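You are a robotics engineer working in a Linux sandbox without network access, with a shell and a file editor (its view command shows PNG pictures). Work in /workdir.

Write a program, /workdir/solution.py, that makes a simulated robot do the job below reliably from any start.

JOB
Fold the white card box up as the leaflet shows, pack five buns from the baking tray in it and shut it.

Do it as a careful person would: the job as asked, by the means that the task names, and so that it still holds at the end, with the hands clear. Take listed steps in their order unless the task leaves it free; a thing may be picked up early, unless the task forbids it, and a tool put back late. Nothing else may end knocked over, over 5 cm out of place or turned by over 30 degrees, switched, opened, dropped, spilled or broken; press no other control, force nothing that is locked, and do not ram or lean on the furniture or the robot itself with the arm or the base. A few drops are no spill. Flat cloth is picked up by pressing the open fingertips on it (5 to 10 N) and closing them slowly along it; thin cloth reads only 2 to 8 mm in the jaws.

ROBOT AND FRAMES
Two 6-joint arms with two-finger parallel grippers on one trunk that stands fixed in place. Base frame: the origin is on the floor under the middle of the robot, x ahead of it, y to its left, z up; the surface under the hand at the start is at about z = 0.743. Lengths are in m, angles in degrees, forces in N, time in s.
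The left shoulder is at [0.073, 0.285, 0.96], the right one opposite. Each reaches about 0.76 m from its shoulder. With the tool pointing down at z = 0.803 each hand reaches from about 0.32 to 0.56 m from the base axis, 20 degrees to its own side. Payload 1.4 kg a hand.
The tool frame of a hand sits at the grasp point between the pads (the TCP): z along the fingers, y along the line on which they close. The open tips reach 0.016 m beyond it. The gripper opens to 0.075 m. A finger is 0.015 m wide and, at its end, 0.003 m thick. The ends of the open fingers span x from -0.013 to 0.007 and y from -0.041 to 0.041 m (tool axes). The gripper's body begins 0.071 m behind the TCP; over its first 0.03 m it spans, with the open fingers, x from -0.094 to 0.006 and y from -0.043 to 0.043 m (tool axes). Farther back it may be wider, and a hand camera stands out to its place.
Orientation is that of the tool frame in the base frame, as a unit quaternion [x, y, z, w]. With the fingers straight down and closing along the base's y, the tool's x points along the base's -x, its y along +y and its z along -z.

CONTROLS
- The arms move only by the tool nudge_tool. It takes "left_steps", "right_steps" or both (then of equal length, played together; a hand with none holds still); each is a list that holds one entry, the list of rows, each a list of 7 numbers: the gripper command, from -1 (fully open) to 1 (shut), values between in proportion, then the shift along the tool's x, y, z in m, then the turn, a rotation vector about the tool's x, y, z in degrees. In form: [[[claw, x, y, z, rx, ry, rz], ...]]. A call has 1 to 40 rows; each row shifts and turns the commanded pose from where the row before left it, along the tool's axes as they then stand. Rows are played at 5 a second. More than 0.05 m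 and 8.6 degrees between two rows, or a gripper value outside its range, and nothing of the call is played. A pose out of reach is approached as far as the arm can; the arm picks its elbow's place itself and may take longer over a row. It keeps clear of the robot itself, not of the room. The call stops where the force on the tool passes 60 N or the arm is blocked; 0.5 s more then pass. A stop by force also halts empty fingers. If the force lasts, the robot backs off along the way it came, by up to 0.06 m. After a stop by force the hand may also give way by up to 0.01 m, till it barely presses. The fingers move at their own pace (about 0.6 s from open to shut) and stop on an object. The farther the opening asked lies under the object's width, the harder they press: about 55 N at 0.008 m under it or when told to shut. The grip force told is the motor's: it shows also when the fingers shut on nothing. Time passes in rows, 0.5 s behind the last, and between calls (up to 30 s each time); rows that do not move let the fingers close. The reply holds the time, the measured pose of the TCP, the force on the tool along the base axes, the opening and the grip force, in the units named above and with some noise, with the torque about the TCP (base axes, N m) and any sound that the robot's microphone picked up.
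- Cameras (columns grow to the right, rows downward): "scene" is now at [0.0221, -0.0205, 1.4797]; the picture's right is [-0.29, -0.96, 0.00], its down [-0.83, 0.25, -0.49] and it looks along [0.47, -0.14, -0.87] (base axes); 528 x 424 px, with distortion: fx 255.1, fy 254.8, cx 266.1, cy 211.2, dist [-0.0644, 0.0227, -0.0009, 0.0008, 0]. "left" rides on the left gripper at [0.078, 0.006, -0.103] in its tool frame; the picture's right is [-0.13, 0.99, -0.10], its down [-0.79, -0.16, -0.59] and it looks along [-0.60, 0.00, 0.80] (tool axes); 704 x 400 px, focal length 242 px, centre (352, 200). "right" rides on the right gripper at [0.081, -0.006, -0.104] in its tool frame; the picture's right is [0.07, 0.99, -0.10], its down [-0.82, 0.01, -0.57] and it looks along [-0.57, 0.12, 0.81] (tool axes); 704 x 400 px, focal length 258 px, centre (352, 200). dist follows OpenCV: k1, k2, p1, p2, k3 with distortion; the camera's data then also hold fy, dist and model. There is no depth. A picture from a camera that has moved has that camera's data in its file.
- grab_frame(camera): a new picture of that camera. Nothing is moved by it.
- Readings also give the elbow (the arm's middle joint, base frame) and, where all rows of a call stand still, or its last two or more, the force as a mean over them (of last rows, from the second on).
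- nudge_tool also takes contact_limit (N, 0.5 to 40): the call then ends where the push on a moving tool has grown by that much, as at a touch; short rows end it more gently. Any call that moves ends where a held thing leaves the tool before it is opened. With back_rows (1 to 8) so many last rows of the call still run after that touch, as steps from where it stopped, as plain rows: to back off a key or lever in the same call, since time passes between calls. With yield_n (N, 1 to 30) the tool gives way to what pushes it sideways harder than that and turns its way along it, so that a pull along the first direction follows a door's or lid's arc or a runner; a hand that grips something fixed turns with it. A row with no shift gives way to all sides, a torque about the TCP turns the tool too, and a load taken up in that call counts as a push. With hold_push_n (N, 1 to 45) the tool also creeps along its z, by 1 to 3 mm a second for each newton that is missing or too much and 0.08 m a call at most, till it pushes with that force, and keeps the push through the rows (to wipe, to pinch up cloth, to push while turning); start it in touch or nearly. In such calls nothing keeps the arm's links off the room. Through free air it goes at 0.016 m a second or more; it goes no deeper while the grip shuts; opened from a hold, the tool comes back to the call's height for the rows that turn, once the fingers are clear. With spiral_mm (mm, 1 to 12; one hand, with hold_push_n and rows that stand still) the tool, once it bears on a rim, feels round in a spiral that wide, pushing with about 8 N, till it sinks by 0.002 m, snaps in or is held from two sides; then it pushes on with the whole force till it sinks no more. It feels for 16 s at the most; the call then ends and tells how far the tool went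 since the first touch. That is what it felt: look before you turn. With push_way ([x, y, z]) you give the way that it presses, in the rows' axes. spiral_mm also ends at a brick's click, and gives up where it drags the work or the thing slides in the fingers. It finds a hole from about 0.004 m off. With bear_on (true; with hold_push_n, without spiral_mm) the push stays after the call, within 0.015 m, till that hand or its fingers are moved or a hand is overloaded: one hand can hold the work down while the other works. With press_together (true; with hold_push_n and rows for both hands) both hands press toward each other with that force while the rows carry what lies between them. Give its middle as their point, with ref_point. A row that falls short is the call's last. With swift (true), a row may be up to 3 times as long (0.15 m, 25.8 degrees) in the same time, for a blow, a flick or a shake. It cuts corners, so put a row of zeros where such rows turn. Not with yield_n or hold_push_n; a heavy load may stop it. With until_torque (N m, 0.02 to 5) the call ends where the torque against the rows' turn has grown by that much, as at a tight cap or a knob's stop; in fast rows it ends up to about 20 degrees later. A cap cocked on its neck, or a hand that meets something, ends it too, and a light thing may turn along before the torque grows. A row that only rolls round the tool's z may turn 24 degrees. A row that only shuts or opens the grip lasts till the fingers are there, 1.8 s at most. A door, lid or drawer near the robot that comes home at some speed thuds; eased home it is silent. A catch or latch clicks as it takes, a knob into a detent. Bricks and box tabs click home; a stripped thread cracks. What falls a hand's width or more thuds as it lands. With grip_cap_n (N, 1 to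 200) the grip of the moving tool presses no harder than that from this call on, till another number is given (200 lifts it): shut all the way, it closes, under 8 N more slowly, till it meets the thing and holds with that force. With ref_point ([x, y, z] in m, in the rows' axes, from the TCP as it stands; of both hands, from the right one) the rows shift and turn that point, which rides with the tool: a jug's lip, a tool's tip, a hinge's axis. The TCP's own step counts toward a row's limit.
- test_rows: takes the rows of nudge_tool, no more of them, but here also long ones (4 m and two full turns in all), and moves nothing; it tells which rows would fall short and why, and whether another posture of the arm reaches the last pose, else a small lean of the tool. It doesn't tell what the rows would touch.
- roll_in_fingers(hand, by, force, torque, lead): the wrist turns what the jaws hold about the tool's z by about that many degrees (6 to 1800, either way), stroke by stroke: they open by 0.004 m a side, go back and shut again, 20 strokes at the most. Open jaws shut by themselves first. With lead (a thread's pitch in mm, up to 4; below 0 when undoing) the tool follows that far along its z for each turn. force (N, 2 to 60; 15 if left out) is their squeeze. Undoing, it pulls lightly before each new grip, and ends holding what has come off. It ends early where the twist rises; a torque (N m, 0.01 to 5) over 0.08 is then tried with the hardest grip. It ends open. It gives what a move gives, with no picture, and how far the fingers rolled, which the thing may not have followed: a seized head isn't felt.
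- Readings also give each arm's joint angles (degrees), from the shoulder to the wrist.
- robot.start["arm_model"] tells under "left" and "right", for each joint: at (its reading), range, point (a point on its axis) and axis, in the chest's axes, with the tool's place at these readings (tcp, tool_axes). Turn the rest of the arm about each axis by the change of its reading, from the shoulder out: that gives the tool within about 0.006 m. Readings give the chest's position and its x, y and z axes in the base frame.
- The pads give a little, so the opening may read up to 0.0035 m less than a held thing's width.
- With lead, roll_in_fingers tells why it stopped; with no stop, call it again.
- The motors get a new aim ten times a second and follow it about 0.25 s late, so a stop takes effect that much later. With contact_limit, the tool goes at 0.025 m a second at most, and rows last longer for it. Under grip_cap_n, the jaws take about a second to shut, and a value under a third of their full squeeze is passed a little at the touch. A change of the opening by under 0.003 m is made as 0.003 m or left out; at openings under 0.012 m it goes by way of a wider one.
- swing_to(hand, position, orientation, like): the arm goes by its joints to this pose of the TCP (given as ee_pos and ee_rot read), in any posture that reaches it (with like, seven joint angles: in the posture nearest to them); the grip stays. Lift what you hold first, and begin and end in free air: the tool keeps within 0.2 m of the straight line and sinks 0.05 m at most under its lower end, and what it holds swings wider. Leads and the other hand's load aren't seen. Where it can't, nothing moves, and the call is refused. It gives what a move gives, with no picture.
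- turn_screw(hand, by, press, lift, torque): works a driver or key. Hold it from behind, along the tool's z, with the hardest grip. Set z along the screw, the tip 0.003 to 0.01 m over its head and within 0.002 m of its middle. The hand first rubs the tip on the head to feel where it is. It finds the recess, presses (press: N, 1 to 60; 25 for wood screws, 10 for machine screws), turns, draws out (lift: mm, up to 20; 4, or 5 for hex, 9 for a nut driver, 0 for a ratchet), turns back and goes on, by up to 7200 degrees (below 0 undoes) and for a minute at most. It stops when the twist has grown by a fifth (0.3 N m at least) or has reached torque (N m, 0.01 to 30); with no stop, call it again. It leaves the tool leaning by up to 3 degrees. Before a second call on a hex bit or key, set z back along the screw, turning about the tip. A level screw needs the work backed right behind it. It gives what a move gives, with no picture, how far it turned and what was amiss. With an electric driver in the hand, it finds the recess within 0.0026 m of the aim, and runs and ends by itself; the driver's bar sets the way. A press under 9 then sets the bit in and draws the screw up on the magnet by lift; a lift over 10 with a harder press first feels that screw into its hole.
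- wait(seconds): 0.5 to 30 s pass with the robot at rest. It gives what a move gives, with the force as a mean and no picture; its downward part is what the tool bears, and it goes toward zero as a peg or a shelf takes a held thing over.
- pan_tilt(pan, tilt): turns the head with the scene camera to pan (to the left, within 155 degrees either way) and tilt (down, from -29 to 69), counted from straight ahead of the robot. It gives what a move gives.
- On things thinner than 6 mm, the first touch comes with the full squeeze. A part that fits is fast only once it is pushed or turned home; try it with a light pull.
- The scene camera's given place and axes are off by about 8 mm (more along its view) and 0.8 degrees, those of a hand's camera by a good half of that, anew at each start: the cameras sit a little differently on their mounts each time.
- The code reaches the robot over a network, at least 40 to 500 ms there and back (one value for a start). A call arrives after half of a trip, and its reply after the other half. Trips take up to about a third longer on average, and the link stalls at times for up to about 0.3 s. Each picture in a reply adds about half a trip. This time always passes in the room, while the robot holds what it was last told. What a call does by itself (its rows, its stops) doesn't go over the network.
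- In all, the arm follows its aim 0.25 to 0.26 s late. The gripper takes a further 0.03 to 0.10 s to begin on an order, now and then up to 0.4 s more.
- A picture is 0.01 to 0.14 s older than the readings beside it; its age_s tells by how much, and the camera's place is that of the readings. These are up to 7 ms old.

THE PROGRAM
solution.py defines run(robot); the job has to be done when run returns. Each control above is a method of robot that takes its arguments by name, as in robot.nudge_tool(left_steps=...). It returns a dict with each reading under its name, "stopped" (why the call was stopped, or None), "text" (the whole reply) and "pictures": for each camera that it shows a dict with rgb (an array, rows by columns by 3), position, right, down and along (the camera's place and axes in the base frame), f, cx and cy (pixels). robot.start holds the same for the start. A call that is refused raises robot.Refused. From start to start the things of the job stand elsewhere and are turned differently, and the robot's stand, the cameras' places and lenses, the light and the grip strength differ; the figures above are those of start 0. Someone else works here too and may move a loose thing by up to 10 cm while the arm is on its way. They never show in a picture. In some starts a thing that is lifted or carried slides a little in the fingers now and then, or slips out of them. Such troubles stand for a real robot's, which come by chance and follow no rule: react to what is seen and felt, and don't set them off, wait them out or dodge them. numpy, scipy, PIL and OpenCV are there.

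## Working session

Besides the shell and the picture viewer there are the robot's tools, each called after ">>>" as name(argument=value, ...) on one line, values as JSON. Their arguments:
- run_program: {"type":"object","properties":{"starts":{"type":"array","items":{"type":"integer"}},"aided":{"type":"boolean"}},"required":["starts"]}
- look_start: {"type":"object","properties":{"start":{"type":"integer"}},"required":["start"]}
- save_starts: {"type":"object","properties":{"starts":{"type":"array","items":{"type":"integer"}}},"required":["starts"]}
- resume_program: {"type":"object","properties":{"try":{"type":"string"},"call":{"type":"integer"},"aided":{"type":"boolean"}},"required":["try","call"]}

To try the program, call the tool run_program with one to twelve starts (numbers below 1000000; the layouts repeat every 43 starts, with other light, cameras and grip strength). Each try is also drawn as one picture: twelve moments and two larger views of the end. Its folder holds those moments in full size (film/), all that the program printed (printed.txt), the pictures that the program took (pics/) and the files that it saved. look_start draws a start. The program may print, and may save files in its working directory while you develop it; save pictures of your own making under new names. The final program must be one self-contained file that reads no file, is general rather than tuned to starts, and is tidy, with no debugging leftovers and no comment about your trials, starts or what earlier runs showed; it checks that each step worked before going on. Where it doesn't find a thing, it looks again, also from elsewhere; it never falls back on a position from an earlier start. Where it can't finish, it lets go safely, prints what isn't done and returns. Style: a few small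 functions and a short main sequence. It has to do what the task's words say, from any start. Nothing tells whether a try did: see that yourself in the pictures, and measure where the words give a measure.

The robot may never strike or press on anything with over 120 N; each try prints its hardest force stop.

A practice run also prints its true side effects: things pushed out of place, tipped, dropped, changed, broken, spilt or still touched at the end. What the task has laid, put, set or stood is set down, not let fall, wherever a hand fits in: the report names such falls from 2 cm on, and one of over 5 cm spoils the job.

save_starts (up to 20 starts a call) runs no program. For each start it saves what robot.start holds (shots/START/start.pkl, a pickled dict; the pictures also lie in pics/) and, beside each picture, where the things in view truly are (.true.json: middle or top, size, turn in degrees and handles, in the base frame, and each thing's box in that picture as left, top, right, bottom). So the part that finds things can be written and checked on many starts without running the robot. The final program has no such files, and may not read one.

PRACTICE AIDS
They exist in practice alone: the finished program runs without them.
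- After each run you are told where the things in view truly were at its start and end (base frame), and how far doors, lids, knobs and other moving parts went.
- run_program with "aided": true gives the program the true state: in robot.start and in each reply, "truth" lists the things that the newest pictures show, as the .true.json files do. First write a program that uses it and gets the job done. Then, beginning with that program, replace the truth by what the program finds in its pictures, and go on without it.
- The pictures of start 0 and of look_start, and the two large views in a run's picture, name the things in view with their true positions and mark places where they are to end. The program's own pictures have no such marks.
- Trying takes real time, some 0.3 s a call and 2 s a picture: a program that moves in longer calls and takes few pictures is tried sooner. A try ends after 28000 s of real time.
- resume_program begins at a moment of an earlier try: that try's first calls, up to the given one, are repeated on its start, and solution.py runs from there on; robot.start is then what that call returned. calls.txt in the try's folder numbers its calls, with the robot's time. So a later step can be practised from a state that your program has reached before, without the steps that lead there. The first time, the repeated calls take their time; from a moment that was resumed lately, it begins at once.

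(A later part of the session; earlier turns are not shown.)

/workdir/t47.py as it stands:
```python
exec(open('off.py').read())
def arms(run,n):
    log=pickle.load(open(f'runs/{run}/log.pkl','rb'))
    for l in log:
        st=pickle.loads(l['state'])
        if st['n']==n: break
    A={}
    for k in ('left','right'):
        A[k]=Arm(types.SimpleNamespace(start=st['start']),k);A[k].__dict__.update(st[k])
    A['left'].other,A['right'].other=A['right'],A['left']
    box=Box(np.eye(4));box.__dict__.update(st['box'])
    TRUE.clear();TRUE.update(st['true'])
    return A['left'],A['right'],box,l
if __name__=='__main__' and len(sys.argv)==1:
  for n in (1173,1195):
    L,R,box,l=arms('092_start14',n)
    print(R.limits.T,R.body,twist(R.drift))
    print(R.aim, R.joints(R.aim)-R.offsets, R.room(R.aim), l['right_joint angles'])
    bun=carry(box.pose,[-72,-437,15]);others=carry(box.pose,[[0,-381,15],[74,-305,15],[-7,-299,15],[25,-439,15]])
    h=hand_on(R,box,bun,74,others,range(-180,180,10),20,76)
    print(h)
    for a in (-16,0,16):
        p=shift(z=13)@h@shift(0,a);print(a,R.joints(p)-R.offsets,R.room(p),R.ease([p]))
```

```bash
cd /workdir && cat buns.py job.py dev.py mk.py
```

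```text
# ---------------------------------------------------------------- the buns

SEATS = [(37, 55), (-37, 55), (0, 5), (37, -45), (-37, -45)]
GENTLE, STEADY = 2.8, 1.2  # N: to close on a bun, and to hold it without squeezing anew
PINK, CRUST = (1, -1.7, 0.7), (0.3, 0.3, -0.6)  # weights of red, green and blue


def beyond_walls(box, points):
    return abs(carry(inv(box.pose), points)[..., :2]).max(-1) - 91


def ring(image, radius):
    """For each pixel, the values on a circle round it, sorted."""
    return np.sort([np.roll(image, (round(radius * cos(a)), round(radius * sin(a))), (0, 1)) for a in range(0, 360, 18)], axis=0)


def find_buns(view, box, colour=PINK):
    """The middles of round patches of a bun's size that have more of a colour than what is around them; the clearest first."""
    image, places = from_above(view, box.level(15), 2)
    tint = cv2.GaussianBlur(np.log(np.float32(image) + 20) @ np.float32(colour), (0, 0), 1)
    inside, around = ring(tint, 8.5), ring(tint, 16.5)
    scores = cv2.GaussianBlur(inside[2] - np.where(beyond_walls(box, places) < -18, around[4], around[13]), (0, 0), 2)
    scores *= (norm(places - view.camera()[:3, 3], axis=2) < (330 if view.arm else 1100)) & (places[..., Y] < box.pose[Y, 3] + 170)
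    peaks = np.argwhere((scores == cv2.dilate(scores, np.ones((29, 29)))) & (scores > 0.07) & (inside[10] > 0.15))
    return [places[i, j] for i, j in sorted(peaks, key=lambda peak: -scores[tuple(peak)])][:len(SEATS)]


def all_buns(arm, box, table):
    """The buns that the head sees. If it misses any, the hand looks too; last come those that lie on their face."""
    head = table.follow(box)
    buns = find_buns(head, box)
    if len(buns) < len(SEATS):
        spots = [arm.over(shift(430, y, box.level(130)) @ turn(Z, 30), 0) for y in (-300, -120, box.pose[Y, 3] - 60)]
        for found in [find_buns(view, box) for view in views_from(arm, spots)] + [find_buns(head, box, CRUST)]:
            buns += [bun for bun in found if all(norm(bun - other) > 40 for other in buns)]
        park(arm)
    return buns[:len(SEATS)]


def bare_floor(view, hold):
    """How bare (0 to 1) the floor is beyond each finger: the tray is grey, unlike the buns and the table."""
    along = unit(np.cross(hold[:3, Y], (0, 0, 1)))
    spots = [[carry(hold, (0, side * y, 5)) + x * along for y in range(38, 63, 4) for x in (-11, 0, 11)] for side in (1, -1)]
    colours = pick(view.soft, np.array([view.pixels(some) for some in spots]))
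    return np.percentile(colours.min(2) / (colours.max(2) + 1), (5, 25, 50), axis=1).mean(0)


def hand_on(arm, box, place, width, others, yaws, lean, rise, view=None):
    """The pose on a bun in this place that is within reach, keeps the fingers clear of the walls
    and the other buns, has bare floor to one side, and leans about as much as asked."""
    parts = [(x, side * (width / 2 + 3 + 0.36 * z), z) for side in (-1, 1) for z in (0, 20, 50) for x in (-9, 8 + 0.8 * z)]

    def pose(way):
        return shift(*place[:2], box.level(2)) @ turn(Z, way[0]) @ turn(Y, -way[1])

    def worth(way):
        fingers = carry(pose(way), parts)
        gaps = [6, (np.sign(beyond_walls(box, place)) * beyond_walls(box, fingers)).min(), *(norm(fingers - bun, axis=1).min() - 27 for bun in others)]
        reach = min(3, arm.ease([pose(way) @ shift(0, -24), pose(way) @ shift(0, 24), shift(z=rise) @ pose(way)]), arm.room(pose(way)) / 8)
        return min(gaps) + 4 * reach + floor[way[0]] - abs(way[1] - lean) / 6 - abs(arm.joints(pose(way))[5]) / 60

    floor = {yaw: 40 * bare_floor(view, pose((yaw, 0))).max() if view else 0 for yaw in yaws}
    return pose(max(itertools.product(yaws, range(0, 45, 4)), key=worth))


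def take_bun(arm, box, bun, lean):
    """Ease the bun that is nearest to this place off the tray's rim, and close the fingers gently on its base."""
    others, view = [], None
    for count in range(5):
        hold = hand_on(arm, box, bun, 76, others, range(-180, 180, 10), lean, 76, view)
        arm.travel(arm.over(hold, box.level(68)), box.level(68 if count else OVER_LID)).to().go()
        view = glance(arm)
        buns = find_buns(view, box)
        if all(norm(other - bun) > 35 for other in buns):
            buns += [other for other in find_buns(view, box, CRUST) if norm(other - bun) < 35]
        buns.sort(key=lambda other: norm(other - bun))
        if not buns or norm(buns[0] - bun) > 120:
            raise Failed("a bun is not where it was")
        before, bun, others = bun, buns[0], buns[1:]
        if count and norm(bun - before) < 6:
            break
    hold = shift(*(bun - before)[:2]) @ hold
    side = np.clip(8 * bare_floor(view, hold) @ (1, -1), -1, 1) * (beyond_walls(box, bun) > 0)
    side *= arm.room(hold @ shift(0, 24 * side)) > 0
    for aside, height in (0, 45), (0, 15), (24, 13), (12, 13), (12, 0):
        arm.to(shift(z=height) @ hold @ shift(0, aside * side), 70, step=7, rows=3)
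    arm.to(rows=2).to(width=0, rows=10).go(GENTLE)
    return arm.aim


def move_bun(arm, box, table, bun, seat, seated):
    """Carry a bun to its seat, no higher than it needs. Set it back in its place if it creeps in the fingers or the way is barred."""
    hold = goal = take_bun(arm, box, bun, 4 if beyond_walls(box, bun) < 0 else 20)
    lean, heading, width = math.degrees(math.asin(hold[Z, X])), twist(box.pose)[5], arm.opening()
    down = hand_on(arm, box, carry(box.pose, [*seat, 15]), 62, seated, (heading + 90, heading - 90), lean, 66)
    down = inv(box.pose) @ shift(z=1 + 22 * abs(down[Z, X] - hold[Z, X])) @ down
    try:
        arm.to(shift(z=10) @ hold, step=4).to(rows=2).go(STEADY)
        if max(33, width - 2) < arm.opening() < 62:
            arm.to(shift(z=35) @ hold, step=9)
            if beyond_walls(box, hold[:3, 3]) > 0:
                table.follow(box)
                arm.travel(box.pose @ shift(0, -150 - seat[Y], 35) @ down, box.level(37), 0)
                arm.to(box.pose @ shift(0, -140 - seat[Y], 64) @ down, rows=2).to(shift(z=64) @ box.pose @ down).to()
            goal = box.pose @ down
            arm.to(shift(z=35) @ goal, step=15)
        arm.to(goal, step=7).to().go(STEADY)
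    except Failed:
        if arm.opening() > 25 and arm.grip() > 0.9:
            arm.travel(shift(z=30) @ hold, box.level(66), 0).to(hold, step=7).go(STEADY)
    arm.to(width=max(55, arm.opening() + 10), rows=4).to(arm.aim @ shift(z=30), step=8).go(GENTLE)


# ---------------------------------------------------------------- the job

BENCH = 405, 275  # where the left hand reaches all the walls and ears


def fetch_the_blank(left, right, box, table):
    for draws_left in (3, 2, 1, 0):
        view = table.view()
        if find_blank(view, box) < 0.3:
            raise Failed("the flat box is not to be seen")
        table.chart(view, box)
        goal = table.station(box, *BENCH, twist(box.pose)[5], 0, 105)
        if box.is_at(goal, 25) or not draws_left:
            return
        draw(left, box, goal)
        park(left)


def calibrate_the_left_arm(left, right, box, table):
    seen = box.pose
    spots = [shift(0, 70, 110) @ turn(Z, -90), shift(40, 20, 120) @ turn(Y, -20) @ turn(Z, 70), shift(-70, 120, 130) @ turn(Y, 15)]
    if calibrate(left, box, spots, 3) < 0.68:
        raise Failed("the views do not agree")
    move = shift(*(left.reading() - left.pose())[:3, 3])
    left.rebase(move)
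    box.pose = move @ box.pose
    table.drift = box.pose @ inv(seen) @ table.drift


def raise_the_sides(left, right, box, table):
    sides = [("left side", 30, 405, 135), ("right side", -30, 378, 64)]
    crease(left, box, *sides[int(box.pose[X, 3] < 395)][:2], 152, 60)
    for name, along, x, footing in sides:
        slide(left, box, table.station(box, x, 275, -1, 3, footing))
        crease(left, box, name, along, 152, 82)


def calibrate_the_right_arm(left, right, box, table):
    known = box.pose
    left.travel(box.pose @ shift(0, 150, 130) @ turn(Z, -65), 0).go()
    spots = [shift(0, -170, 70) @ turn(Z, 80) @ turn(Y, -15), shift(-60, -130, 120) @ turn(X, 15) @ turn(Z, 20),
             shift(30, -160, 120) @ turn(X, 20) @ turn(Z, 140)]
    if calibrate(right, box, spots, 0) < 0.48:
        raise Failed("the views do not agree")
    right.rebase(known @ inv(box.pose))
    box.pose = known


def fold_the_ears(left, right, box, table):
    slide(left, box, table.station(box, *BENCH, -1, 3, 64))
    for x, lean, names in (70, 3, ("left front ear", "left back ear")), (-35, 12, ("right back ear", "right front ear")):
        pin(right, box, [shift(x, -187, 1.5) @ turn(Y, -lean - more) @ turn(X, 36 + more / 2) for more in (0, 4, 8, 12, 16)], 20)
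        look(left, box)
        for name in names:
            fold_ear(left, box, name, 145 if "front" in name else 152)
    park(right.to())


def crease_the_front(left, right, box, table):
    slide(left, box, table.station(box, *BENCH, -1, 3, 64))
    crease(left, box, "inner wall", 0, 165, 78)
    crease(left, box, "front wall", 0, 90, 24)


def lock_the_front(left, right, box, table):
    if not right.clicked:
        slide(left, box, table.station(box, 390, 195, -20, 6, 76, 610))
        pin(left, box, [shift(0, 10, 1.5) @ turn(X, -28) @ way for way in leans(0, 10, -10)], 30)
        roll_front(right, box)
        park(right)
        left.to().go(30)
    if not right.clicked and has_sprung_back(left, box):
        raise Failed("the tabs did not click home")
    box.angles.update(LOCKED)
    look(left, box)


def fold_the_wings_and_the_flap(left, right, box, table):
    slide(left, box, table.station(box, 380, 140, 2, 3, 60))
    crease(left, box, "lid flap", 0, 96, 42)
    crease(left, box, "right lid wing", -100, 165, 89)
    slide(left, box, table.station(box, 430, 140, 0, 6, 135))
    crease(left, box, "left lid wing", 100, 165, 89)


def raise_the_back_wall(left, right, box, table):
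    box.home = table.station(box, 390, 130, -8, 3, 97, 590)
    slide(left, box, box.home)
    left.travel(box.pose @ shift(0, 300, 100), box.level(100)).go()
    pin(right, box, [shift(0, -20, 1.5) @ turn(X, 30) @ way for way in leans(0, -10, -20)], 22)
    look(left, box)
    raise_back(left, box)
    right.to().go(30)
    park(right)
    park(left)
    read_angles([table.follow(box)], box)
    if box.angles["back wall"] < 20:
        raise Failed("the back wall sank back")


def pack_the_buns(left, right, box, table):
    """The right hand brings the buns in, the nearest first; the left one passes the first two on to the back."""
    for _ in range(16):
        buns, seated = all_buns(right, box, table), []
        if not box.is_at(box.home, 50):
            drag(left, box, box.home, ["left side", "right side"], OVER_LID)
            park(left)
            continue
        for seat in SEATS:
            place = carry(box.pose, [*seat, 15])
            buns.sort(key=lambda bun: norm(bun - (place if beyond_walls(box, bun) < 0 else right.foot[:3, 3])))
            if not buns:
                raise Failed("a bun is not to be seen")
            if norm(buns[0] - place) > 13:
                break
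            seated.append(buns.pop(0))
        else:
            return
        arm = left if carry(inv(box.pose), buns[0])[Y] > -90 else right
        move_bun(arm, box, table, buns[0], seat if arm is left else SEATS[max(2, len(seated))], seated)
        park(arm)
    raise Failed("the buns do not stay in their places")


def shut_the_lid(left, right, box, table):
    lookout = right.over(box.pose @ shift(0, -110, 100) @ turn(Z, 80) @ turn(Y, -15), 0)
    approach(right, box, lookout, 100)
    before = right.view
    shut(left, right, box)
    pressed = table.view()
    park(left.to(behind_lid(box, 150), step=5).to(behind_lid(box, 95)).to(behind_lid(box, 50)))
    if stays_down(box, pressed, table.view()) < 0.6:
        box.angles.update({"back wall": 52, "lid": 55, "lid flap": 60})
        raise Failed("the lid sprang open")
    box.angles.update(dict.fromkeys(carried_by("back wall"), 90))
    approach(right, box, lookout, 100)
    park(right)
    if card_beside(box, before, right.view) > 0.5:
        print("Not done: a wing of the lid is outside the box.")


STEPS = [fetch_the_blank, calibrate_the_left_arm, raise_the_sides, calibrate_the_right_arm, fold_the_ears, crease_the_front,
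         lock_the_front, fold_the_wings_and_the_flap, raise_the_back_wall, pack_the_buns, shut_the_lid]


def let_go(left, right):
    for arm in right, left:
        arm.forget()
        with suppress(Failed):
            arm.to(width=min(OPEN, arm.opening() + 20), rows=5).go()
            arm.correct(0)
            arm.to(arm.over(arm.aim, arm.aim[Z, 3] + 50), step=10).go()
    for arm in right, left, right:
        with suppress(Failed):
            park(arm)


def attempt(step, left, right, box, table):
    """Do a step. If it fails, let go, see anew how the box lies, and try again."""
    for count in range(4):
        try:
            if count and step is not fetch_the_blank:
                match([table.view()], box, 40)
            if count and STEPS.index(step) in range(2, 9):
                overlook(left, box, OVER_LID)
                look(left, box)
            step(left, right, box, table)
            return True
        except (Failed, table.robot.Refused) as trouble:
            print(f"Trying to {step.__name__.replace('_', ' ')}: {trouble}.")
            let_go(left, right)
    return False


def run(robot):
    left, right = Arm(robot, "left"), Arm(robot, "right")
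    left.other, right.other = right, left
    box, table = Box(np.eye(4)), Table(robot)
    park(left)
    park(right)
    for done, step in enumerate(STEPS):
        if not attempt(step, left, right, box, table):
            print("Not done:", ", ".join(step.__name__.replace("_", " ") for step in STEPS[done:]))
            return


import pickle, base64, traceback, sys, zlib
np.set_printoptions(precision=1, suppress=True, linewidth=170)
RESUME, RESUMES = None, []
G = {}
SHORT = {"left side": "Ls", "right side": "Rs", "left front ear": "LF", "right front ear": "RF", "left back ear": "LB", "right back ear": "RB", "front wall": "fw", "wall top": "wt", "inner wall": "iw", "back wall": "bw", "lid": "lid", "left lid wing": "Lw", "right lid wing": "Rw", "lid flap": "fl"}
LONG = {v: k for k, v in SHORT.items()}
TRUE = {}


def note(*a):
    with open("notes.txt", "a") as f:
        print(*a, file=f)


def take_truth(r):
    for t in r.get("truth", []):
        if t["name"].startswith("white card box"):
            TRUE[t["name"][15:]] = t
    TRUE["buns"] = [np.multiply(1000, t["centre"]) for t in r.get("truth", []) if t["name"] == "bun"]
    TRUE["now"] = {t["name"][15:] for t in r.get("truth", [])}


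def true_box():
    c = np.array(TRUE[""]["centre"]) * 1000
    a = TRUE[""]["yaw"]
    piv = {"front wall": -90, "back wall": 90, "left side": 180, "right side": 0}
    ds = [np.angle(complex(*(np.array(TRUE[k]["pivot"]) * 1000 - c)[:2]) * np.exp(-1j * np.radians(a + v))) for k, v in piv.items() if k in TRUE["now"]]
    box = Box(shift(*c) @ turn(Z, a + np.degrees(np.mean(ds + [0]))))
    for k in SHORT:
        if k in TRUE:
            box.angles[k] = TRUE[k]["now"]
    return box


def truth_text():
    if "" not in TRUE:
        return ""
    t = TRUE[""]
    out = f"box {' '.join(str(round(v * 1000)) for v in t['centre'])} {t['yaw']:.0f}" + (f" tilt {t['tilt']}" if t["tilt"] else "")
    return out + "".join(f" {s}{'' if k in TRUE['now'] else '?'}{TRUE[k]['now']:.0f}" for k, s in SHORT.items() if k in TRUE and abs(TRUE[k]["now"]) > 1.5)


class Spy:
    def __init__(self, robot):
        self.real, self.start, self.Refused, self.log = robot, dict(robot.start), robot.Refused, []
        self.n0, self.told = 0, []
        if RESUME:
            self.start = dict(RESUME["start"], **robot.start)
            TRUE.update(RESUME["true"])
            self.n0 = RESUME["n"]
        self.last = self.start
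        take_truth(robot.start)

    def state(self):
        out = {k: {n: v for n, v in o.__dict__.items() if n not in ("robot", "queue", "reply", "view", "other")} for k, o in G.items()}
        return pickle.dumps(dict(out, n=self.n0 + len(self.log), true=TRUE, start={k: v for k, v in dict(self.start, **self.last).items() if k not in ("pictures", "truth")}))

    def __getattr__(self, name):
        def call(**kw):
            r = getattr(self.real, name)(**kw)
            if name == "test_rows":
                if "every row is in reach" not in r["text"]:
                    note("   TEST", r["text"][:260].replace("\n", " "))
                self.log.append(dict(self.last, call=name, pictures={}))
                self.log[-1]["state"] = self.state()
                return r
            take_truth(r) if "truth" in r else 0
            self.log.append(dict(r, call=name))
            words = [self.n0 + len(self.log), name[:4]]
            if "left_ee_pos" in r:
                self.last = r
            else:
                self.log[-1] = dict(self.last, **self.log[-1])
            for side in ("left", "right"):
                if side + "_steps" in kw and name == "nudge_tool" and side in G:
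                    a = G[side]
                    a.reply = r
                    B = G["box"].pose
                    p, g = inv(B) @ a.pose(), inv(B) @ a.aim
                    words[1:] = [f"{r['t']:.0f}s", side[0], np.round(p[:3, 3]).astype(int), "err", np.round(np.r_[(p - g)[:3, 3], twist(p @ inv(g))[3:]]).astype(int), f"w {a.opening():.1f}/{a.width:.0f}"] + ([f"F{np.round(r[side + '_force']).astype(int)} g{r[side + '_grasp_force']:.0f}"] if norm(r[side + "_force"]) > 6 else [])
            extra = [l for l in r.get("text", "").split("\n") if not l.startswith(("t:", "left_", "right_", "chest", "head", "left joints", "right joints"))]
            if name != "grab_frame":
                now = truth_text().split()
                note(*words, "|", *now[1:5] * (now[:5] != self.told[:5]), *[w for w in now[5:] if w not in self.told and "?" not in w], *extra)
                self.told = [w.replace("?", "") for w in now]
            self.log[-1]["state"] = self.state()
            return r
        return call

    def mark(self, text=""):
        if self.log:
            self.log[-1]["state"] = self.state()
        note("##", text, "call", self.n0 + len(self.log), truth_text())


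def run(robot):
    global RESUME
    if RESUMES:
        RESUME = min(RESUMES, key=lambda s: abs(s["start"]["t"] - robot.start["t"]))
    spy = Spy(robot)
    L, R = G["left"], G["right"] = Arm(spy, "left"), Arm(spy, "right")
    G["box"] = Box(np.eye(4))
    L.other, R.other = R, L
    table = Table(spy)
    try:
        if RESUME:
            for k in G:
                G[k].__dict__.update(RESUME[k])
            table.__dict__.update(RESUME["table"])
            for k in ("left", "right"):
                glance(G[k])
        else:
            park(L), park(R)
        main(L, R, G["box"], table)
    except SystemError:
        pass
    except Exception:
        print(traceback.format_exc()[-600:])
    finally:
        spy.grab_frame(camera="scene")
        robot.pan_tilt(pan=150, tilt=-25)
        pickle.dump(spy.log, open("log.pkl", "wb"))
        pickle.dump({k: v for k, v in table.__dict__.items() if k != "robot"}, open("table.pkl", "wb"))


FIRST, LAST, TROUBLES = 0, 99, []


def main(L, R, box, table):
    for k, step in list(enumerate(STEPS))[FIRST:LAST]:
        ok = attempt(step, L, R, box, table)
        L.robot.mark(f"{k} {step.__name__}")
        if not ok:
            return print("NOT DONE", k)


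def let_go(*arms, real=let_go):
    note("!! FAILED", sys.exc_info()[1], [f"{f.name}:{f.lineno}" for f in traceback.extract_tb(sys.exc_info()[2]) if f.name != "g"][1:])
    real(*arms)
    TROUBLES.append(1)
    if len(TROUBLES) > 2 or arms[0].reply["t"] > 3000:
        raise SystemError("enough")


def find_buns(view, box, *a, real=find_buns):
    buns = real(view, box, *a)
    note("    buns", *[np.round(carry(inv(box.pose), b)[:2]).astype(int) for b in buns], "true", *([np.round(carry(inv(true_box().pose), b)).astype(int) for b in TRUE.get("buns", [])] if "" in TRUE else []))
    return buns


def watched(f):
    def g(arm, box, *a, **k):
        r = f(arm, box, *a, **k)
        if "" in TRUE:
            t = true_box()
            e = twist(inv(t.pose) @ box.pose)
            note("   ", f.__name__, f"{r:.2f}", "pose err", e[[0, 1, 2, 5]], *[f"{SHORT[n]} {box.angles[n]:.0f}/{t.angles[n]:.0f}" for n in SHORT if abs(box.angles[n] - t.angles[n]) > 2.5], "off", arm.offsets - (arm.usual if f.__name__ != "calibrate" else 0))
        else:
            note("   ", f.__name__, f"{r:.2f}", twist(box.pose)[[0, 1, 2, 5]], *[f"{SHORT[n]}{box.angles[n]:.0f}" for n in SHORT if abs(box.angles[n]) > 2.5])
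        arm.robot.log[-1]["state"] = arm.robot.state()
        return r
    return g


look, calibrate, approach = watched(look), watched(calibrate), watched(approach)


def stays_down(*a, real=stays_down):
    r = real(*a)
    note("    stays_down", round(r, 2))
    return r


def take_bun(arm, box, *a, real=take_bun):
    r = real(arm, box, *a)
    note("    took", np.round(100 * bare_floor(arm.view, r)), f"lean {math.degrees(math.asin(r[2, 0])):.0f}")
    return r


def _fail(arm, why, real=Arm.fail):
    note("  ?? fail", arm.side, why, [f.name for f in traceback.extract_stack()][-5:-1])
    real(arm, why)


Arm.fail = _fail


def card_beside(*a, real=card_beside):
    r = real(*a)
    note("    card_beside", round(r, 2))
    return r
# mk.py [extra.py] [first:last] [RUN CALL]
import sys,pickle,base64,zlib
A=sys.argv[1:]
extra=[a for a in A if a.endswith('.py')];span=[a for a in A if ':' in a];rest=[a for a in A if a not in extra+span]
src=''.join(open(f).read() for f in ['core.py','see.py','fold.py','buns.py','job.py']+(['dev.py']+extra if A!=['final'] else []))
if span: src+='\nFIRST,LAST=%s,%s\n'%tuple(span[0].split(':'))
sts=[]
for r,c in zip(rest[::2],rest[1::2]):
    log=pickle.load(open(f'runs/{r}/log.pkl','rb'))
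    st=[s for s in (pickle.loads(l['state']) for l in log) if s['n']==int(c)][0]
    st['table']=pickle.load(open(f'runs/{r}/table.pkl','rb'));sts.append(st)
if sts: src+='\nRESUMES=pickle.loads(zlib.decompress(base64.b64decode(%r)))\n'%base64.b64encode(zlib.compress(pickle.dumps(sts)))
open('solution.py','w').write(src)
compile(src,'s','exec')
```

```bash
cd /workdir && ls runs | tail -15 && grep -E '!!|\?\? fail' runs/106*/notes.txt | cut -c1-220; grep -h 'sprung?' runs/106*/notes.txt; grep -E 'stays_down|card_beside' runs/106*/notes.txt
```

```text
105_start57
105_start63
105_start71
106_start101
106_start102
106_start103
106_start105
106_start107
106_start108
106_start109
106_start110
106_start111
106_start93
106_start97
106_start99
runs/106_start101/notes.txt:  ?? fail left lost its hold ['crease_the_front', 'crease', 'lever', 'go']
runs/106_start101/notes.txt:  ?? fail left lost its hold ['crease_the_front', 'crease', 'lever', 'go']
runs/106_start102/notes.txt:  ?? fail left lost its hold ['crease_the_front', 'crease', 'lever', 'go']
runs/106_start102/notes.txt:  ?? fail left lost its hold ['crease_the_front', 'crease', 'lever', 'go']
runs/106_start103/notes.txt:  ?? fail left lost its hold ['crease_the_front', 'crease', 'lever', 'go']
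runs/106_start103/notes.txt:  ?? fail left was stopped on its way ['crease_the_front', 'crease', 'lever', 'go']
runs/106_start103/notes.txt:  ?? fail right lost its hold ['lock_the_front', 'lock_the_front', 'roll_front', 'go']
runs/106_start103/notes.txt:  ?? fail right lost its hold ['lock_the_front', 'lock_the_front', 'roll_front', 'go']
runs/106_start103/notes.txt:!! FAILED the tabs did not click home ['lock_the_front:1452', 'lock_the_front:1145']
runs/106_start105/notes.txt:  ?? fail left lost its hold ['crease_the_front', 'crease', 'lever', 'go']
runs/106_start105/notes.txt:  ?? fail left lost its hold ['crease_the_front', 'crease', 'lever', 'go']
runs/106_start105/notes.txt:  ?? fail right lost its hold ['lock_the_front', 'lock_the_front', 'roll_front', 'go']
runs/106_start107/notes.txt:  ?? fail right lost its hold ['lock_the_front', 'lock_the_front', 'roll_front', 'go']
runs/106_start108/notes.txt:  ?? fail left has no room for its work ['raise_the_sides', 'crease', 'lever', 'go']
runs/106_start108/notes.txt:  ?? fail left lost its hold ['crease_the_front', 'crease', 'lever', 'go']
runs/106_start108/notes.txt:  ?? fail right lost its hold ['lock_the_front', 'lock_the_front', 'roll_front', 'go']
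runs/106_start108/notes.txt:  ?? fail right lost its hold ['attempt', 'pack_the_buns', 'move_bun', 'go']
runs/106_start109/notes.txt:  ?? fail left lost its hold ['crease_the_front', 'crease', 'lever', 'go']
runs/106_start109/notes.txt:  ?? fail left lost its hold ['crease_the_front', 'crease', 'lever', 'go']
runs/106_start109/notes.txt:  ?? fail left was stopped on its way ['crease_the_front', 'crease', 'lever', 'go']
runs/106_start110/notes.txt:  ?? fail left lost its hold ['crease_the_front', 'crease', 'lever', 'go']
runs/106_start111/notes.txt:  ?? fail left skidded ['attempt', 'raise_the_sides', 'crease', 'lever']
runs/106_start111/notes.txt:  ?? fail left skidded ['attempt', 'raise_the_sides', 'crease', 'lever']
runs/106_start111/notes.txt:  ?? fail left skidded ['attempt', 'raise_the_sides', 'crease', 'lever']
runs/106_start111/notes.txt:  ?? fail left skidded ['attempt', 'raise_the_sides', 'crease', 'lever']
runs/106_start111/notes.txt:  ?? fail left skidded ['attempt', 'raise_the_sides', 'crease', 'lever']
runs/106_start111/notes.txt:  ?? fail left lost its hold ['crease_the_front', 'crease', 'lever', 'go']
runs/106_start111/notes.txt:  ?? fail right lost its hold ['lock_the_front', 'lock_the_front', 'roll_front', 'go']
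runs/106_start111/notes.txt:  ?? fail left skidded ['attempt', 'fold_the_wings_and_the_flap', 'crease', 'lever']
runs/106_start111/notes.txt:  ?? fail left skidded ['attempt', 'fold_the_wings_and_the_flap', 'crease', 'lever']
runs/106_start111/notes.txt:  ?? fail left skidded ['attempt', 'fold_the_wings_and_the_flap', 'crease', 'lever']
runs/106_start111/notes.txt:  ?? fail left skidded ['attempt', 'fold_the_wings_and_the_flap', 'crease', 'lever']
runs/106_start111/notes.txt:  ?? fail left skidded ['attempt', 'fold_the_wings_and_the_flap', 'crease', 'lever']
runs/106_start111/notes.txt:!! FAILED the lid sprang open ['shut_the_lid:1206']
runs/106_start111/notes.txt:!! FAILED the lid sprang open ['shut_the_lid:1206']
runs/106_start111/notes.txt:!! FAILED the lid sprang open ['shut_the_lid:1206']
runs/106_start93/notes.txt:  ?? fail left lost its hold ['crease_the_front', 'crease', 'lever', 'go']
runs/106_start97/notes.txt:  ?? fail left lost its hold ['crease_the_front', 'crease', 'lever', 'go']
runs/106_start97/notes.txt:!! FAILED the tabs did not click home ['lock_the_front:1452', 'lock_the_front:1145']
runs/106_start97/notes.txt:  ?? fail right lost its hold ['lock_the_front', 'lock_the_front', 'roll_front', 'go']
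runs/106_start99/notes.txt:  ?? fail left lost its hold ['crease_the_front', 'crease', 'lever', 'go']
    sprung? False 0.4955603
    sprung? False 0.027505474
    sprung? False 0.037688307
    sprung? False 0.04295752
    sprung? False 0.099810466
    sprung? False 0.055219304
    sprung? False 0.13344666
    sprung? False 0.08511408
    sprung? False 0.111244306
    sprung? False 0.021933496
    sprung? False 0.3695927
    sprung? False 0.32948762
runs/106_start101/notes.txt:    stays_down 0.93
runs/106_start101/notes.txt:    card_beside -0.19
runs/106_start102/notes.txt:    stays_down 0.99
runs/106_start102/notes.txt:    card_beside -0.02
runs/106_start103/notes.txt:    stays_down 0.94
runs/106_start103/notes.txt:    card_beside -0.09
runs/106_start105/notes.txt:    stays_down 0.96
runs/106_start105/notes.txt:    card_beside -0.02
runs/106_start107/notes.txt:    stays_down 0.95
runs/106_start107/notes.txt:    card_beside -0.04
runs/106_start108/notes.txt:    stays_down 0.93
runs/106_start108/notes.txt:    card_beside 0.21
runs/106_start109/notes.txt:    stays_down 0.87
runs/106_start109/notes.txt:    card_beside -0.09
runs/106_start110/notes.txt:    stays_down 0.77
runs/106_start110/notes.txt:    card_beside 0.08
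runs/106_start111/notes.txt:    stays_down -0.21
runs/106_start111/notes.txt:    stays_down -0.11
runs/106_start111/notes.txt:    stays_down -0.13
runs/106_start93/notes.txt:    stays_down 0.89
runs/106_start93/notes.txt:    card_beside 0.0
runs/106_start97/notes.txt:    stays_down 0.92
runs/106_start97/notes.txt:    card_beside 0.13
runs/106_start99/notes.txt:    stays_down 0.95
runs/106_start99/notes.txt:    card_beside -0.2
```

```bash
cd /workdir && sed -n 20,130p see.py
```

```text
def marks_on(name):
    """Points on a panel's edges as rows of x, y, the edge's direction, and whether it is a crease."""
    hinges = [(x, y, -sin(heading), cos(heading)) for parent, (x, y, heading), _ in PANELS.values() if parent == name]
    rows = []
    for loop in [PANELS[name][2]] + ([slot[::-1] for slot in SLOTS] if name == "base" else []):
        for a, b in zip(np.array(loop, float), np.roll(loop, -1, axis=0)):
            way = (b - a) / norm(b - a)
            for point in a + np.arange(3, norm(b - a) - 2, 4)[:, None] * way:
                if all(abs((point[0] - x) * dx + (point[1] - y) * dy) > 0.01 for x, y, dx, dy in hinges):
                    rows.append([*point, *way, name != "base" and point[1] == 0])
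    return np.array(rows)


MARKS = {name: marks_on(name) for name in PANELS}


def edges_of(box, eye, names=PANELS):
    """The marks on the faces that look at the eye: places, directions (card on the left), and crease flags."""
    parts = []
    for name in names:
        frame, marks = box.panel(name), MARKS[name]
        face = np.sign(frame[:3, Z] @ (eye - frame[:3, 3]))
        parts.append(np.c_[frame[:3, 3] + marks[:, :2] @ frame[:3, :2].T + 1.5 * face * frame[:3, Z],
                           face * marks[:, 2:4] @ frame[:3, :2].T, marks[:, 4] * (1 if abs(box.angles[name]) < 12 and name not in ("wall top", "inner wall") else 2)])
    parts = np.concatenate(parts)
    return parts[:, :3], parts[:, 3:6], parts[:, 6]


def first_hit(box, eye, points):
    """How far behind (+) or before (-) each point its line of sight first meets the box, in mm."""
    nearest = np.full(len(points), np.inf)
    for name, (_, _, outline) in PANELS.items():
        to_panel = inv(box.panel(name))
        start, rays = carry(to_panel, eye), (points - eye) @ to_panel[:3, :3].T
        part = (1.5 * np.sign(start[Z]) - start[Z]) / (rays[:, Z] + 1e-9)
        hull = cv2.convexHull(np.float32(outline))[:, 0]
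        normals = (np.roll(hull, -1, axis=0) - hull) @ [[0, -1], [1, 0]]
        within = ((start + part[:, None] * rays)[:, :2] @ normals.T < (hull * normals).sum(1)).all(1) & (part > 0)
        nearest[within] = np.minimum(nearest, part)[within]
    return (nearest - 1) * norm(points - eye, axis=1)


class View:
    def __init__(self, picture, arm=None):
        self.arm, self.rgb, self.play = arm, np.asarray(picture["rgb"]), np.zeros(6)
        self.soft = cv2.GaussianBlur(np.float32(self.rgb), (0, 0), 0.9) + 15
        self.hazy = cv2.GaussianBlur(self.soft.mean(2), (0, 0), 1.4)
        self.lens = np.array([[picture["f"], 0, picture["cx"] - 0.5], [0, picture.get("fy", picture["f"]), picture["cy"] - 0.5], [0, 0, 1]])
        self.dist = np.array(picture.get("dist", [0] * 5), float)
        self.mount = shift(*np.multiply(1000, picture["position"]))
        self.mount[:3, :3] = Rotation.from_matrix(np.transpose([picture[axis] for axis in ("right", "down", "along")])).as_matrix()
        self.clear = np.ones(self.rgb.shape[:2], np.float32)
        if arm:
            self.mount, self.q = arm.bracket @ inv(arm.reading()) @ arm.drift @ self.mount, arm.joints(arm.reading())
            for part in GRIPPER + [HELD] * (arm.width == 0):
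                self.hide(self.pixels(part, self.mount))
            other = carry(arm.other.pose(), np.concatenate([[(0, 0, 0), (45, -40, 220), (45, 40, 220)], GRIPPER[2]]))
            if carry(inv(self.camera()), other)[:, Z].min() > -40:
                self.hide(self.pixels(other))

    def hide(self, pixels):
        cv2.fillConvexPoly(self.clear, cv2.convexHull(np.int32(pixels)), 0)

    def camera(self):
        return self.arm.forward(self.q + self.arm.usual + self.play) @ self.mount if self.arm else self.mount

    def pixels(self, points, camera=None):
        seen = carry(inv(self.camera() if camera is None else camera), points)
        x, y = np.clip(seen[:, :2] / np.maximum(seen[:, 2:], 1), -4, 4).T
        (k1, k2, p1, p2, k3), r2 = self.dist, x * x + y * y
        gain = 1 + r2 * (k1 + r2 * (k2 + r2 * k3)) + 2 * p1 * y + 2 * p2 * x
        return np.c_[x * gain + p2 * r2, y * gain + p1 * r2, np.ones(len(x))] @ self.lens[:2].T

    def on_level(self, pixels, z):
        camera = self.camera()
        flat = cv2.undistortPoints(np.float64(pixels).reshape(-1, 1, 2), self.lens, self.dist)[:, 0]
        rays = np.c_[flat, np.ones(len(flat))] @ camera[:3, :3].T
        return camera[:3, 3] + rays * (z - camera[Z, 3]) / rays[:, 2:]

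    def marks(self, box, names=PANELS, camera=None):
        """Each mark's pixel, outward direction, kind (0 edge on card, 1 crease, 2 none, 3 outline), and whether it is in sight."""
        camera = self.camera() if camera is None else camera
        eye = camera[:3, 3]
        points, ways, kinds = edges_of(box, eye, names)
        pixels = self.pixels(points, camera)
        across = unit((self.pixels(points + ways, camera) - pixels) @ [[0, 1], [-1, 0]])
        kinds[(kinds != 1) & np.isinf(first_hit(box, eye, points + 6 * unit(np.cross(ways, eye - points))))] = 3
        return pixels, across, np.int32(kinds), (first_hit(box, eye, points) > -4) & (kinds != 2) & (pick(self.clear, pixels[None])[0] > 0.99)

    def cardness(self, box):
        """How near each pixel comes to the colour that the box has in this picture."""
        spots = np.concatenate([carry(box.panel(name), np.pad(0.6 * marks[:, :2] + 0.4 * marks[:, :2].mean(0), ((0, 0), (0, 1)))) for name, marks in MARKS.items()])
        spots = self.pixels(spots)[None]
        colours = np.r_[pick(self.soft, spots)[pick(self.clear, spots) > 0.99], [[200, 200, 200]]]
        shade = np.log(self.soft / np.float32(np.median(colours[colours.min(1) >= np.median(colours.min(1))], axis=0)))
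        dimming = shade.mean(2)
        return np.exp(-16 * ((shade - dimming[..., None]) ** 2).sum(2)) * np.clip(5 * (dimming + 1.1), 0, 1)

    def profiles(self, box, steps, names=PANELS):
        """Across each mark in sight, how much the picture looks like that edge at each step (pixels)."""
        pixels, across, kinds, in_sight = self.marks(box, names)
        sample = lambda image, off: pick(image, pixels[:, None] + across[:, None] * (steps + off)[:, None])
        grooved, outermost = kinds[:, None] == 1, kinds[:, None] == 3
        strength = np.where(grooved, sample(self.hazy, 5) + sample(self.hazy, -5) - 2 * sample(self.hazy, 0), norm(sample(self.soft, 1) - sample(self.soft, -1), axis=-1))
        peaks = (strength > np.roll(strength, 1, axis=1)) & (strength >= np.roll(strength, -1, axis=1)) & (abs(steps) < steps[-1])
        peaks &= in_sight[:, None] & (sample(self.clear, -4) * sample(self.clear, 4) > 0.99)
        likely = np.where(grooved, sample(self.card, 0), sample(self.card, -3) * (1 - 0.7 * outermost * sample(self.card, 3)))
        return pixels, across, in_sight, peaks * likely * strength / (sample(self.hazy, 0) + 1)
```

```bash
cd /workdir && grep -n '^##' runs/106_start111/notes.txt | cut -c1-200; n=$(grep -n '^## 9' runs/106_start111/notes.txt | cut -d: -f1); sed -n "$n,+62p" runs/106_start111/notes.txt | cut -c1-170; cat pic.py; cat nt.sh
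```

```text
11:## 0 fetch_the_blank call 21 box 452 265 737 12
17:## 1 calibrate_the_left_arm call 32 box 452 265 737 12
257:## 2 raise_the_sides call 477 box 378 274 737 -3 Ls81 Rs82 LF-3 LB-3
263:## 3 calibrate_the_right_arm call 488 box 378 274 737 -3 Ls?81 Rs?82 LF-3 LB-3
302:## 4 fold_the_ears call 562 box 401 264 738 -5 Ls82 Rs82 LF82 RF83 LB87 RB?87
431:## 5 crease_the_front call 806 box 394 328 737 -3 Ls82 Rs82 LF82 RF81 LB86 RB?87 fw24 wt5 iw82
479:## 6 lock_the_front call 894 box 384 192 737 -19 Ls89 Rs89 LF90 RF?90 LB86 RB86 fw90 wt83 iw96
705:## 7 fold_the_wings_and_the_flap call 1316 box 434 133 737 -2 Ls89 Rs89 LF?90 RF?90 LB86 RB86 fw?90 wt?83 iw?96 Lw91 Rw90 fl53
733:## 8 raise_the_back_wall call 1369 box 389 133 737 -8 Ls89 Rs?89 LF?90 RF?90 LB87 RB87 fw?90 wt?83 iw?96 bw33 Lw91 Rw90 fl45
823:## 9 pack_the_buns call 1511 box 393 146 737 -8 Ls89 Rs?89 LF?90 RF?90 LB87 RB87 fw?90 wt?83 iw?96 bw33 Lw91 Rw90 fl45
## 9 pack_the_buns call 1511 box 393 146 737 -8 Ls89 Rs?89 LF?90 RF?90 LB87 RB87 fw?90 wt?83 iw?96 bw33 Lw91 Rw90 fl45
1513 2011s r [  -2 -107  101] err [-2  3  1  0  0  0] w 74.9/75 |
    approach 0.65 pose err [-1.3  3.8 -1.3 -0. ] LB 90/87 wt 89/83 iw 89/96 bw 36/33 fl 54/45 off [ 0.  -0.1 -0.1  0.1  0.2 -0. ]
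1516 2016s r [   0 -100   38] err [ 0 -2  0  0  0  0] w 0.0/0 |
1518 2020s l [  1 376  47] err [1 3 1 0 0 0] w 74.9/75 |
1520 2022s l [ -1 337  79] err [-1 -1  0  0  0  0] w 74.9/75 |
1522 2023s l [ -1 322  99] err [-1  0 -3  0  1  0] w 74.9/75 |
1524 2024s l [  1 303 123] err [1 0 1 0 0 0] w 74.5/75 F[ 5  5 -1] g0 |
1526 2026s l [  0 282 140] err [0 1 1 0 0 0] w 74.5/75 F[ 6  6 -1] g0 | 393 144 737 -8
1528 2027s l [  0 258 154] err [0 0 0 0 0 0] w 74.5/75 |
1530 2028s l [  1 231 165] err [1 0 0 0 0 0] w 74.5/75 | 393 144 737 -9 lid2
1532 2029s l [  1 206 174] err [1 1 0 0 0 0] w 74.5/75 F[4 6 0] g0 | lid3
1534 2031s l [  0 180 180] err [0 1 0 0 0 0] w 74.5/75 F[5 5 1] g0 | 393 144 737 -8 lid4
1536 2032s l [  0 153 183] err [ 0 -1  0  0  0  0] w 74.9/75 | lid5
1538 2033s l [  0 129 153] err [0 0 2 0 0 0] w 74.5/75 | bw83 lid7
1540 2034s l [ -1 119 118] err [-1  2  1  0  0  0] w 74.5/75 | LB89 RB89 bw87
1542 2036s l [  0 108 113] err [ 0  2 -2  0  0  0] w 74.5/75 | 393 143 737 -9 LB90 RB90 bw90 lid9
1544 2037s l [  1  98 112] err [ 1  3 -1  0  0  0] w 74.5/75 | 394 143 737 -9 lid15
1546 2038s l [  2  89 104] err [2 1 2 0 0 0] w 74.5/75 | lid23
1548 2040s l [ 1 78 97] err [ 1 -4  5 -1  0  0] w 74.9/75 | lid31
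1550 2041s l [ 1 75 85] err [ 1 -4  4 -1  0  0] w 74.9/75 | lid38
1552 2042s l [-1 76 74] err [-1 -1  1 -1  0  0] w 74.9/75 | lid44
1554 2043s l [ 0 72 67] err [ 0 -3  0 -1  0  0] w 74.9/75 | 394 144 737 -9 lid54
1556 2044s l [-1 71 60] err [-1 -1 -1 -1  1  0] w 74.9/75 | 394 147 737 -9 lid63
1558 2046s l [-1 69 53] err [-1  1 -2  0  0  0] w 74.9/75 | 394 149 737 -9 lid72
1560 2048s r [   1 -133   87] err [ 1 -1 -1 -1  0  0] w 0.0/0 |
1562 2049s r [   1 -116   87] err [ 1 -1  1  0  0  0] w 0.0/0 |
1564 2050s r [  -1 -110   78] err [-1 -1  0  0  0  0] w 0.0/0 | 394 151 737 -9 lid73 fl47
1566 2052s r [   1 -104   72] err [ 1 -1 -1  0  0  0] w 0.0/0 | 395 152 737 -9 lid74 fl53
1568 2053s r [  0 -99  65] err [ 0 -5 -3 -1  0  0] w 0.0/0 | 395 154 737 -9 lid75 fl62
1570 2054s r [ -1 -93  61] err [-1 -7 -5 -2  0  0] w 0.0/0 | 395 154 737 -10 lid76 fl72
1572 2055s r [ -2 -84  61] err [-2 -5 -5 -1  1  0] w 0.0/0 | 395 156 737 -10 lid77 fl81
1574 2057s r [ -2 -77  66] err [-2 -4  0 -1  1  0] w 0.0/0 | 397 159 737 -10
1576 2058s r [  0 -75  66] err [ 0 -2  2 -1  0  0] w 0.0/0 | 398 161 737 -10 lid78
1578 2059s l [ 3 79 51] err [ 3 12 -2  2  0  1] w 74.5/75 | 400 162 737 -10 bw89 fl80
1580 2060s l [ 4 78 52] err [ 4 11  1  1 -1  1] w 74.5/75 F[-2  7  6] g0 | 400 161 737 -10 bw90 lid77 fl81
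1582 2062s l [ 8 75 53] err [ 8  8  5  1 -2  1] w 74.5/75 F[-2  5  6] g0 | 404 158 737 -12 lid76 fl84
1584 2063s l [11 73 53] err [11  6  8  0 -2  1] w 74.2/75 F[ 0 11  7] g0 | 405 156 737 -13
1586 2064s l [13 71 53] err [13  5 10 -1 -3  0] w 74.2/75 F[ 0 11 11] g0 | 407 154 737 -14
1588 2067s r [  -1 -139   73] err [-1 -4 -2 -1  0  0] w 0.0/0 F[ 5  4 -1] g46 | 382 134 737 -12 lid85 fl48
1590 2068s l [-16  39  40] err [-16 -27   0  -5   3  -3] w 74.9/75 F[2 1 7] g2 | 373 127 737 -13 lid86 fl39
1592 2070s l [-13  44  39] err [-13 -23   2  -6   2  -2] w 74.9/75 F[-3  0  9] g2 | 376 129 737 -13 lid87 fl32
1594 2071s l [ 9 57 41] err [  9 -10   8  -3  -2  -1] w 74.9/75 F[-3 -1 14] g2 | 400 136 737 -11 fl30
1597 2078s l [-189  327  247] err [3 1 1 0 0 0] w 74.9/75 | 395 146 737 -10 fl42
    stays_down -0.21
!! FAILED the lid sprang open ['shut_the_lid:1206']
1600 2080s r [  -2 -141   72] err [-1 -2 -1  0  0  0] w 20.2/20 |
1602 2082s r [   0 -141  121] err [1 0 0 0 0 0] w 20.2/20 | lid53
1604 2084s l [-189  327  247] err [0 0 0 0 0 0] w 74.9/75 |
1606 2086s l [-190  326  298] err [-2 -1  2  0  0  0] w 74.9/75 |
1608 2091s r [ -47 -663  249] err [-1  1  2  0  0  0] w 74.5/75 | LB87 bw52
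1610 2093s l [-194  325  247] err [-2 -1  1  0  0  0] w 74.9/75 | RB87
1612 2094s r [ -46 -664  246] err [ 1 -1  0  0  0  0] w 74.5/75 |
1615 2102s r [   4 -108  100] err [4 2 0 0 0 0] w 74.5/75 |
    approach 0.73 pose err [ 1.5  1.6 -1.3 -0.2] LB 90/87 wt 89/83 iw 89/96 fl 60/42 off [-0.  -0.1 -0.1  0.  -0.5  0.1]
1618 2107s r [   1 -101   38] err [ 1 -3  0  0  0  0] w 0.0/0 |
1620 2111s l [  2 374  46] err [ 2  1  0  0 -1  0] w 74.9/75 F[-5 -3  1] g0 |
1622 2112s l [ -1 335  79] err [-1 -2  0 -1  0  0] w 74.9/75 |
1624 2113s l [  0 322 102] err [0 0 0 0 0 0] w 74.9/75 |
1626 2114s l [  0 302 121] err [ 0 -1 -1  0  0  0] w 74.9/75 |
1628 2116s l [  0 281 139] err [0 0 0 0 0 0] w 74.9/75 |
1630 2117s l [  0 258 155] err [ 0  0  1 -1  0  0] w 74.9/75 |
1632 2118s l [  2 234 165] err [2 2 0 0 0 0] w 74.9/75 |
exec(open('off.py').read())
r=sys.argv[1];ns=[int(a) for a in sys.argv[2:]]
log=pickle.load(open(f'runs/{r}/log.pkl','rb'))
N={pickle.loads(l['state'])['n']:l for l in log}
ims=[]
for n in ns:
    cam,p=list(N[n]['pictures'].items())[0]
    im=np.ascontiguousarray(np.asarray(p['rgb'])[...,::-1])
    if cam=='scene': im=np.ascontiguousarray(cv2.resize(im,None,fx=2,fy=2,interpolation=cv2.INTER_CUBIC)[230:630,180:884])
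    cv2.putText(im,str(n),(4,16),0,.5,(0,0,255));ims.append(im)
tile(ims)
# nt.sh RUN a b [width]
awk -v a=$2 -v b=$3 '$1 ~ /^[0-9]+$/ {n=$1} n>=a && n<=b' runs/$1/notes.txt | grep -v 'w 7[45]\.[0-9]/75 |$' | sed 's/  */ /g; s/\[ /[/g; s/wt 89[^ ]* iw [^ ]*//; s/ off \[.*//; s/stops so far: [0-9]*//; s/; the commanded.*//' | cut -c1-${4:-190}
```

```bash
cd /workdir && grep -h '^## [79]' runs/106_start*/notes.txt | cut -c1-200; cat g78.py; cat hb.py
```

```text
## 7 fold_the_wings_and_the_flap call 1025 box 429 137 744 0 Ls89 Rs89 LF?90 RF?90 LB86 RB87 fw?89 wt?87 iw?92 Lw91 Rw92 fl43
## 9 pack_the_buns call 1205 box 390 133 743 -8 Ls89 Rs?89 LF?90 RF?90 LB86 RB87 fw?89 wt?86 iw?93 bw31 Lw91 Rw92 fl36
## 7 fold_the_wings_and_the_flap call 1069 box 424 138 732 -2 Ls89 Rs89 LF?90 RF?90 LB88 RB87 fw?90 wt?80 iw?99 Lw93 Rw92 fl54
## 9 pack_the_buns call 1247 box 389 137 732 -10 Ls90 Rs?89 LF?90 RF?90 LB88 RB87 fw?90 wt?80 iw?99 bw33 Lw93 Rw92 fl46
## 7 fold_the_wings_and_the_flap call 1266 box 428 133 750 -1 Ls89 Rs89 LF?90 RF?90 LB86 RB87 fw?90 wt?81 iw?98 Lw92 Rw92 fl53
## 9 pack_the_buns call 1444 box 399 128 749 -12 Ls89 Rs?89 LF?90 RF?90 LB87 RB87 fw?90 wt?81 iw?98 bw32 Lw92 Rw92 fl48
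## 7 fold_the_wings_and_the_flap call 1439 box 424 139 734 -1 Ls89 Rs89 LF?90 RF?90 LB87 RB87 fw?89 wt?84 iw?95 Lw90 Rw92 fl54
## 9 pack_the_buns call 1619 box 389 126 734 -9 Ls89 Rs?89 LF?90 RF?90 LB88 RB86 fw?89 wt?84 iw?95 bw34 Lw90 Rw92 fl48
## 7 fold_the_wings_and_the_flap call 1008 box 441 139 738 1 Ls89 Rs89 LF?90 RF?90 LB87 RB87 fw?90 wt?82 iw?97 Lw93 Rw90 fl45
## 9 pack_the_buns call 1205 box 389 133 738 -6 Ls89 Rs?89 LF?90 RF?90 LB87 RB87 fw?90 wt?82 iw?97 bw31 Lw93 Rw90 fl40
## 7 fold_the_wings_and_the_flap call 969 box 427 135 732 0 Ls89 Rs89 LF?90 RF?90 LB87 RB87 fw?90 wt?83 iw?96 Lw92 Rw93 fl46
## 9 pack_the_buns call 1170 box 388 141 732 -8 Ls89 Rs?89 LF?90 RF?90 LB88 RB88 fw?89 wt?83 iw?96 bw34 Lw92 Rw92 fl39
## 7 fold_the_wings_and_the_flap call 977 box 425 132 749 -1 Ls89 Rs?89 LF?90 RF?90 LB87 RB87 fw?90 wt?82 iw?97 Lw90 Rw94 fl46
## 9 pack_the_buns call 1157 box 388 133 749 -9 Ls89 Rs?89 LF?90 RF?90 LB87 RB87 fw?90 wt?82 iw?97 bw33 Lw90 Rw94 fl38
## 7 fold_the_wings_and_the_flap call 1045 box 430 132 737 0 Ls89 Rs89 LF?90 RF?90 LB86 RB87 fw?89 wt?86 iw?94 Lw93 Rw90 fl46
## 9 pack_the_buns call 1223 box 386 136 737 -7 Ls89 Rs?89 LF?90 RF?90 LB87 RB87 fw?89 wt?86 iw?94 bw31 Lw93 Rw90 fl40
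## 7 fold_the_wings_and_the_flap call 1316 box 434 133 737 -2 Ls89 Rs89 LF?90 RF?90 LB86 RB86 fw?90 wt?83 iw?96 Lw91 Rw90 fl53
## 9 pack_the_buns call 1511 box 393 146 737 -8 Ls89 Rs?89 LF?90 RF?90 LB87 RB87 fw?90 wt?83 iw?96 bw33 Lw91 Rw90 fl45
## 7 fold_the_wings_and_the_flap call 1035 box 430 138 733 0 Ls89 Rs89 LF?90 RF?90 LB86 RB87 fw?90 wt?80 iw?99 Lw95 Rw92 fl52
## 9 pack_the_buns call 1217 box 398 133 733 -8 Ls89 Rs?89 LF?90 RF?90 LB87 RB87 fw?90 wt?80 iw?99 bw32 Lw95 Rw92 fl48
## 7 fold_the_wings_and_the_flap call 1229 box 455 134 748 -1 Ls89 Rs89 LF?90 RF?90 LB86 RB86 fw?89 wt?86 iw?93 Lw93 Rw93 fl42
## 9 pack_the_buns call 1407 box 427 132 748 -5 Ls89 Rs?89 LF?90 RF?90 LB87 RB87 fw?89 wt?86 iw?94 bw31 Lw93 Rw93 fl36
## 7 fold_the_wings_and_the_flap call 1057 box 431 140 739 0 Ls89 Rs89 LF?90 RF?90 LB87 RB87 fw?90 wt?80 iw?99 Lw93 Rw94 fl54
## 9 pack_the_buns call 1248 box 395 129 739 -7 Ls89 Rs?89 LF?90 RF?90 LB87 RB87 fw?90 wt?80 iw?99 bw32 Lw93 Rw94 fl50
import pickle,sys,glob,numpy as np,cv2
for d in ('102_start46','102_start71'):
  log=pickle.load(open(f'runs/{d}/log.pkl','rb'));k=0
  for l in log:
    st=pickle.loads(l['state'])
    if l['call']=='nudge_tool':
        w=1000*l['right_gripper_width']
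        if w<60: print(f"{st['right']['width']:.1f}>{w:.1f}/{l['right_grasp_force']}{'!' if l['stopped'] else ''}",end=' ');k=1
        elif k: print();k=0
# held bun in the hand's frame, per grasp
import sys
sys.argv.append('x')
exec(open('t47.py').read())
import glob
for p in sys.argv[1:-1]:
  for d in sorted(glob.glob(f'runs/{p}*')):
    log=pickle.load(open(d+'/log.pkl','rb'));out=[];prev=None
    for l in log:
        if l['call']!='nudge_tool':continue
        st=pickle.loads(l['state'])
        if st['box']['angles']['back wall']<15 and st['box']['angles']['left side']>5: continue
        cur=None
        for k in ('left','right'):
            w=l[k+'_gripper_width']*1000
            if st[k]['width']==0 and w>15:
                A=Arm(types.SimpleNamespace(start=st['start']),k);A.__dict__.update(st[k]);TRUE.clear();TRUE.update(st['true'])
                B=[t for t in l.get('truth',[]) if t['name']=='bun']
                if not B: continue
                M=inv(A.pose())@st['box']['pose']@inv(true_box().pose)
                b=min(B,key=lambda t:norm(carry(M,np.multiply(1000,t['centre']))));c=carry(M,np.multiply(1000,b['centre']))
                cur=k
                if prev is None: out.append(f"\n{d[5:].replace('start','')} {st['n']} {k[0]} s{b['size'][0]*1000:.0f} lean{math.degrees(math.asin(A.pose()[2,0])):.0f}:")
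                out.append(f"w{w:.1f}g{l[k+'_grasp_force']:.1f}({c[0]:.0f},{c[2]:.0f})t{b.get('tilt',0)}"+' LEFT'*bool(l['stopped']))
        prev=cur
    print(*out,end='')
```

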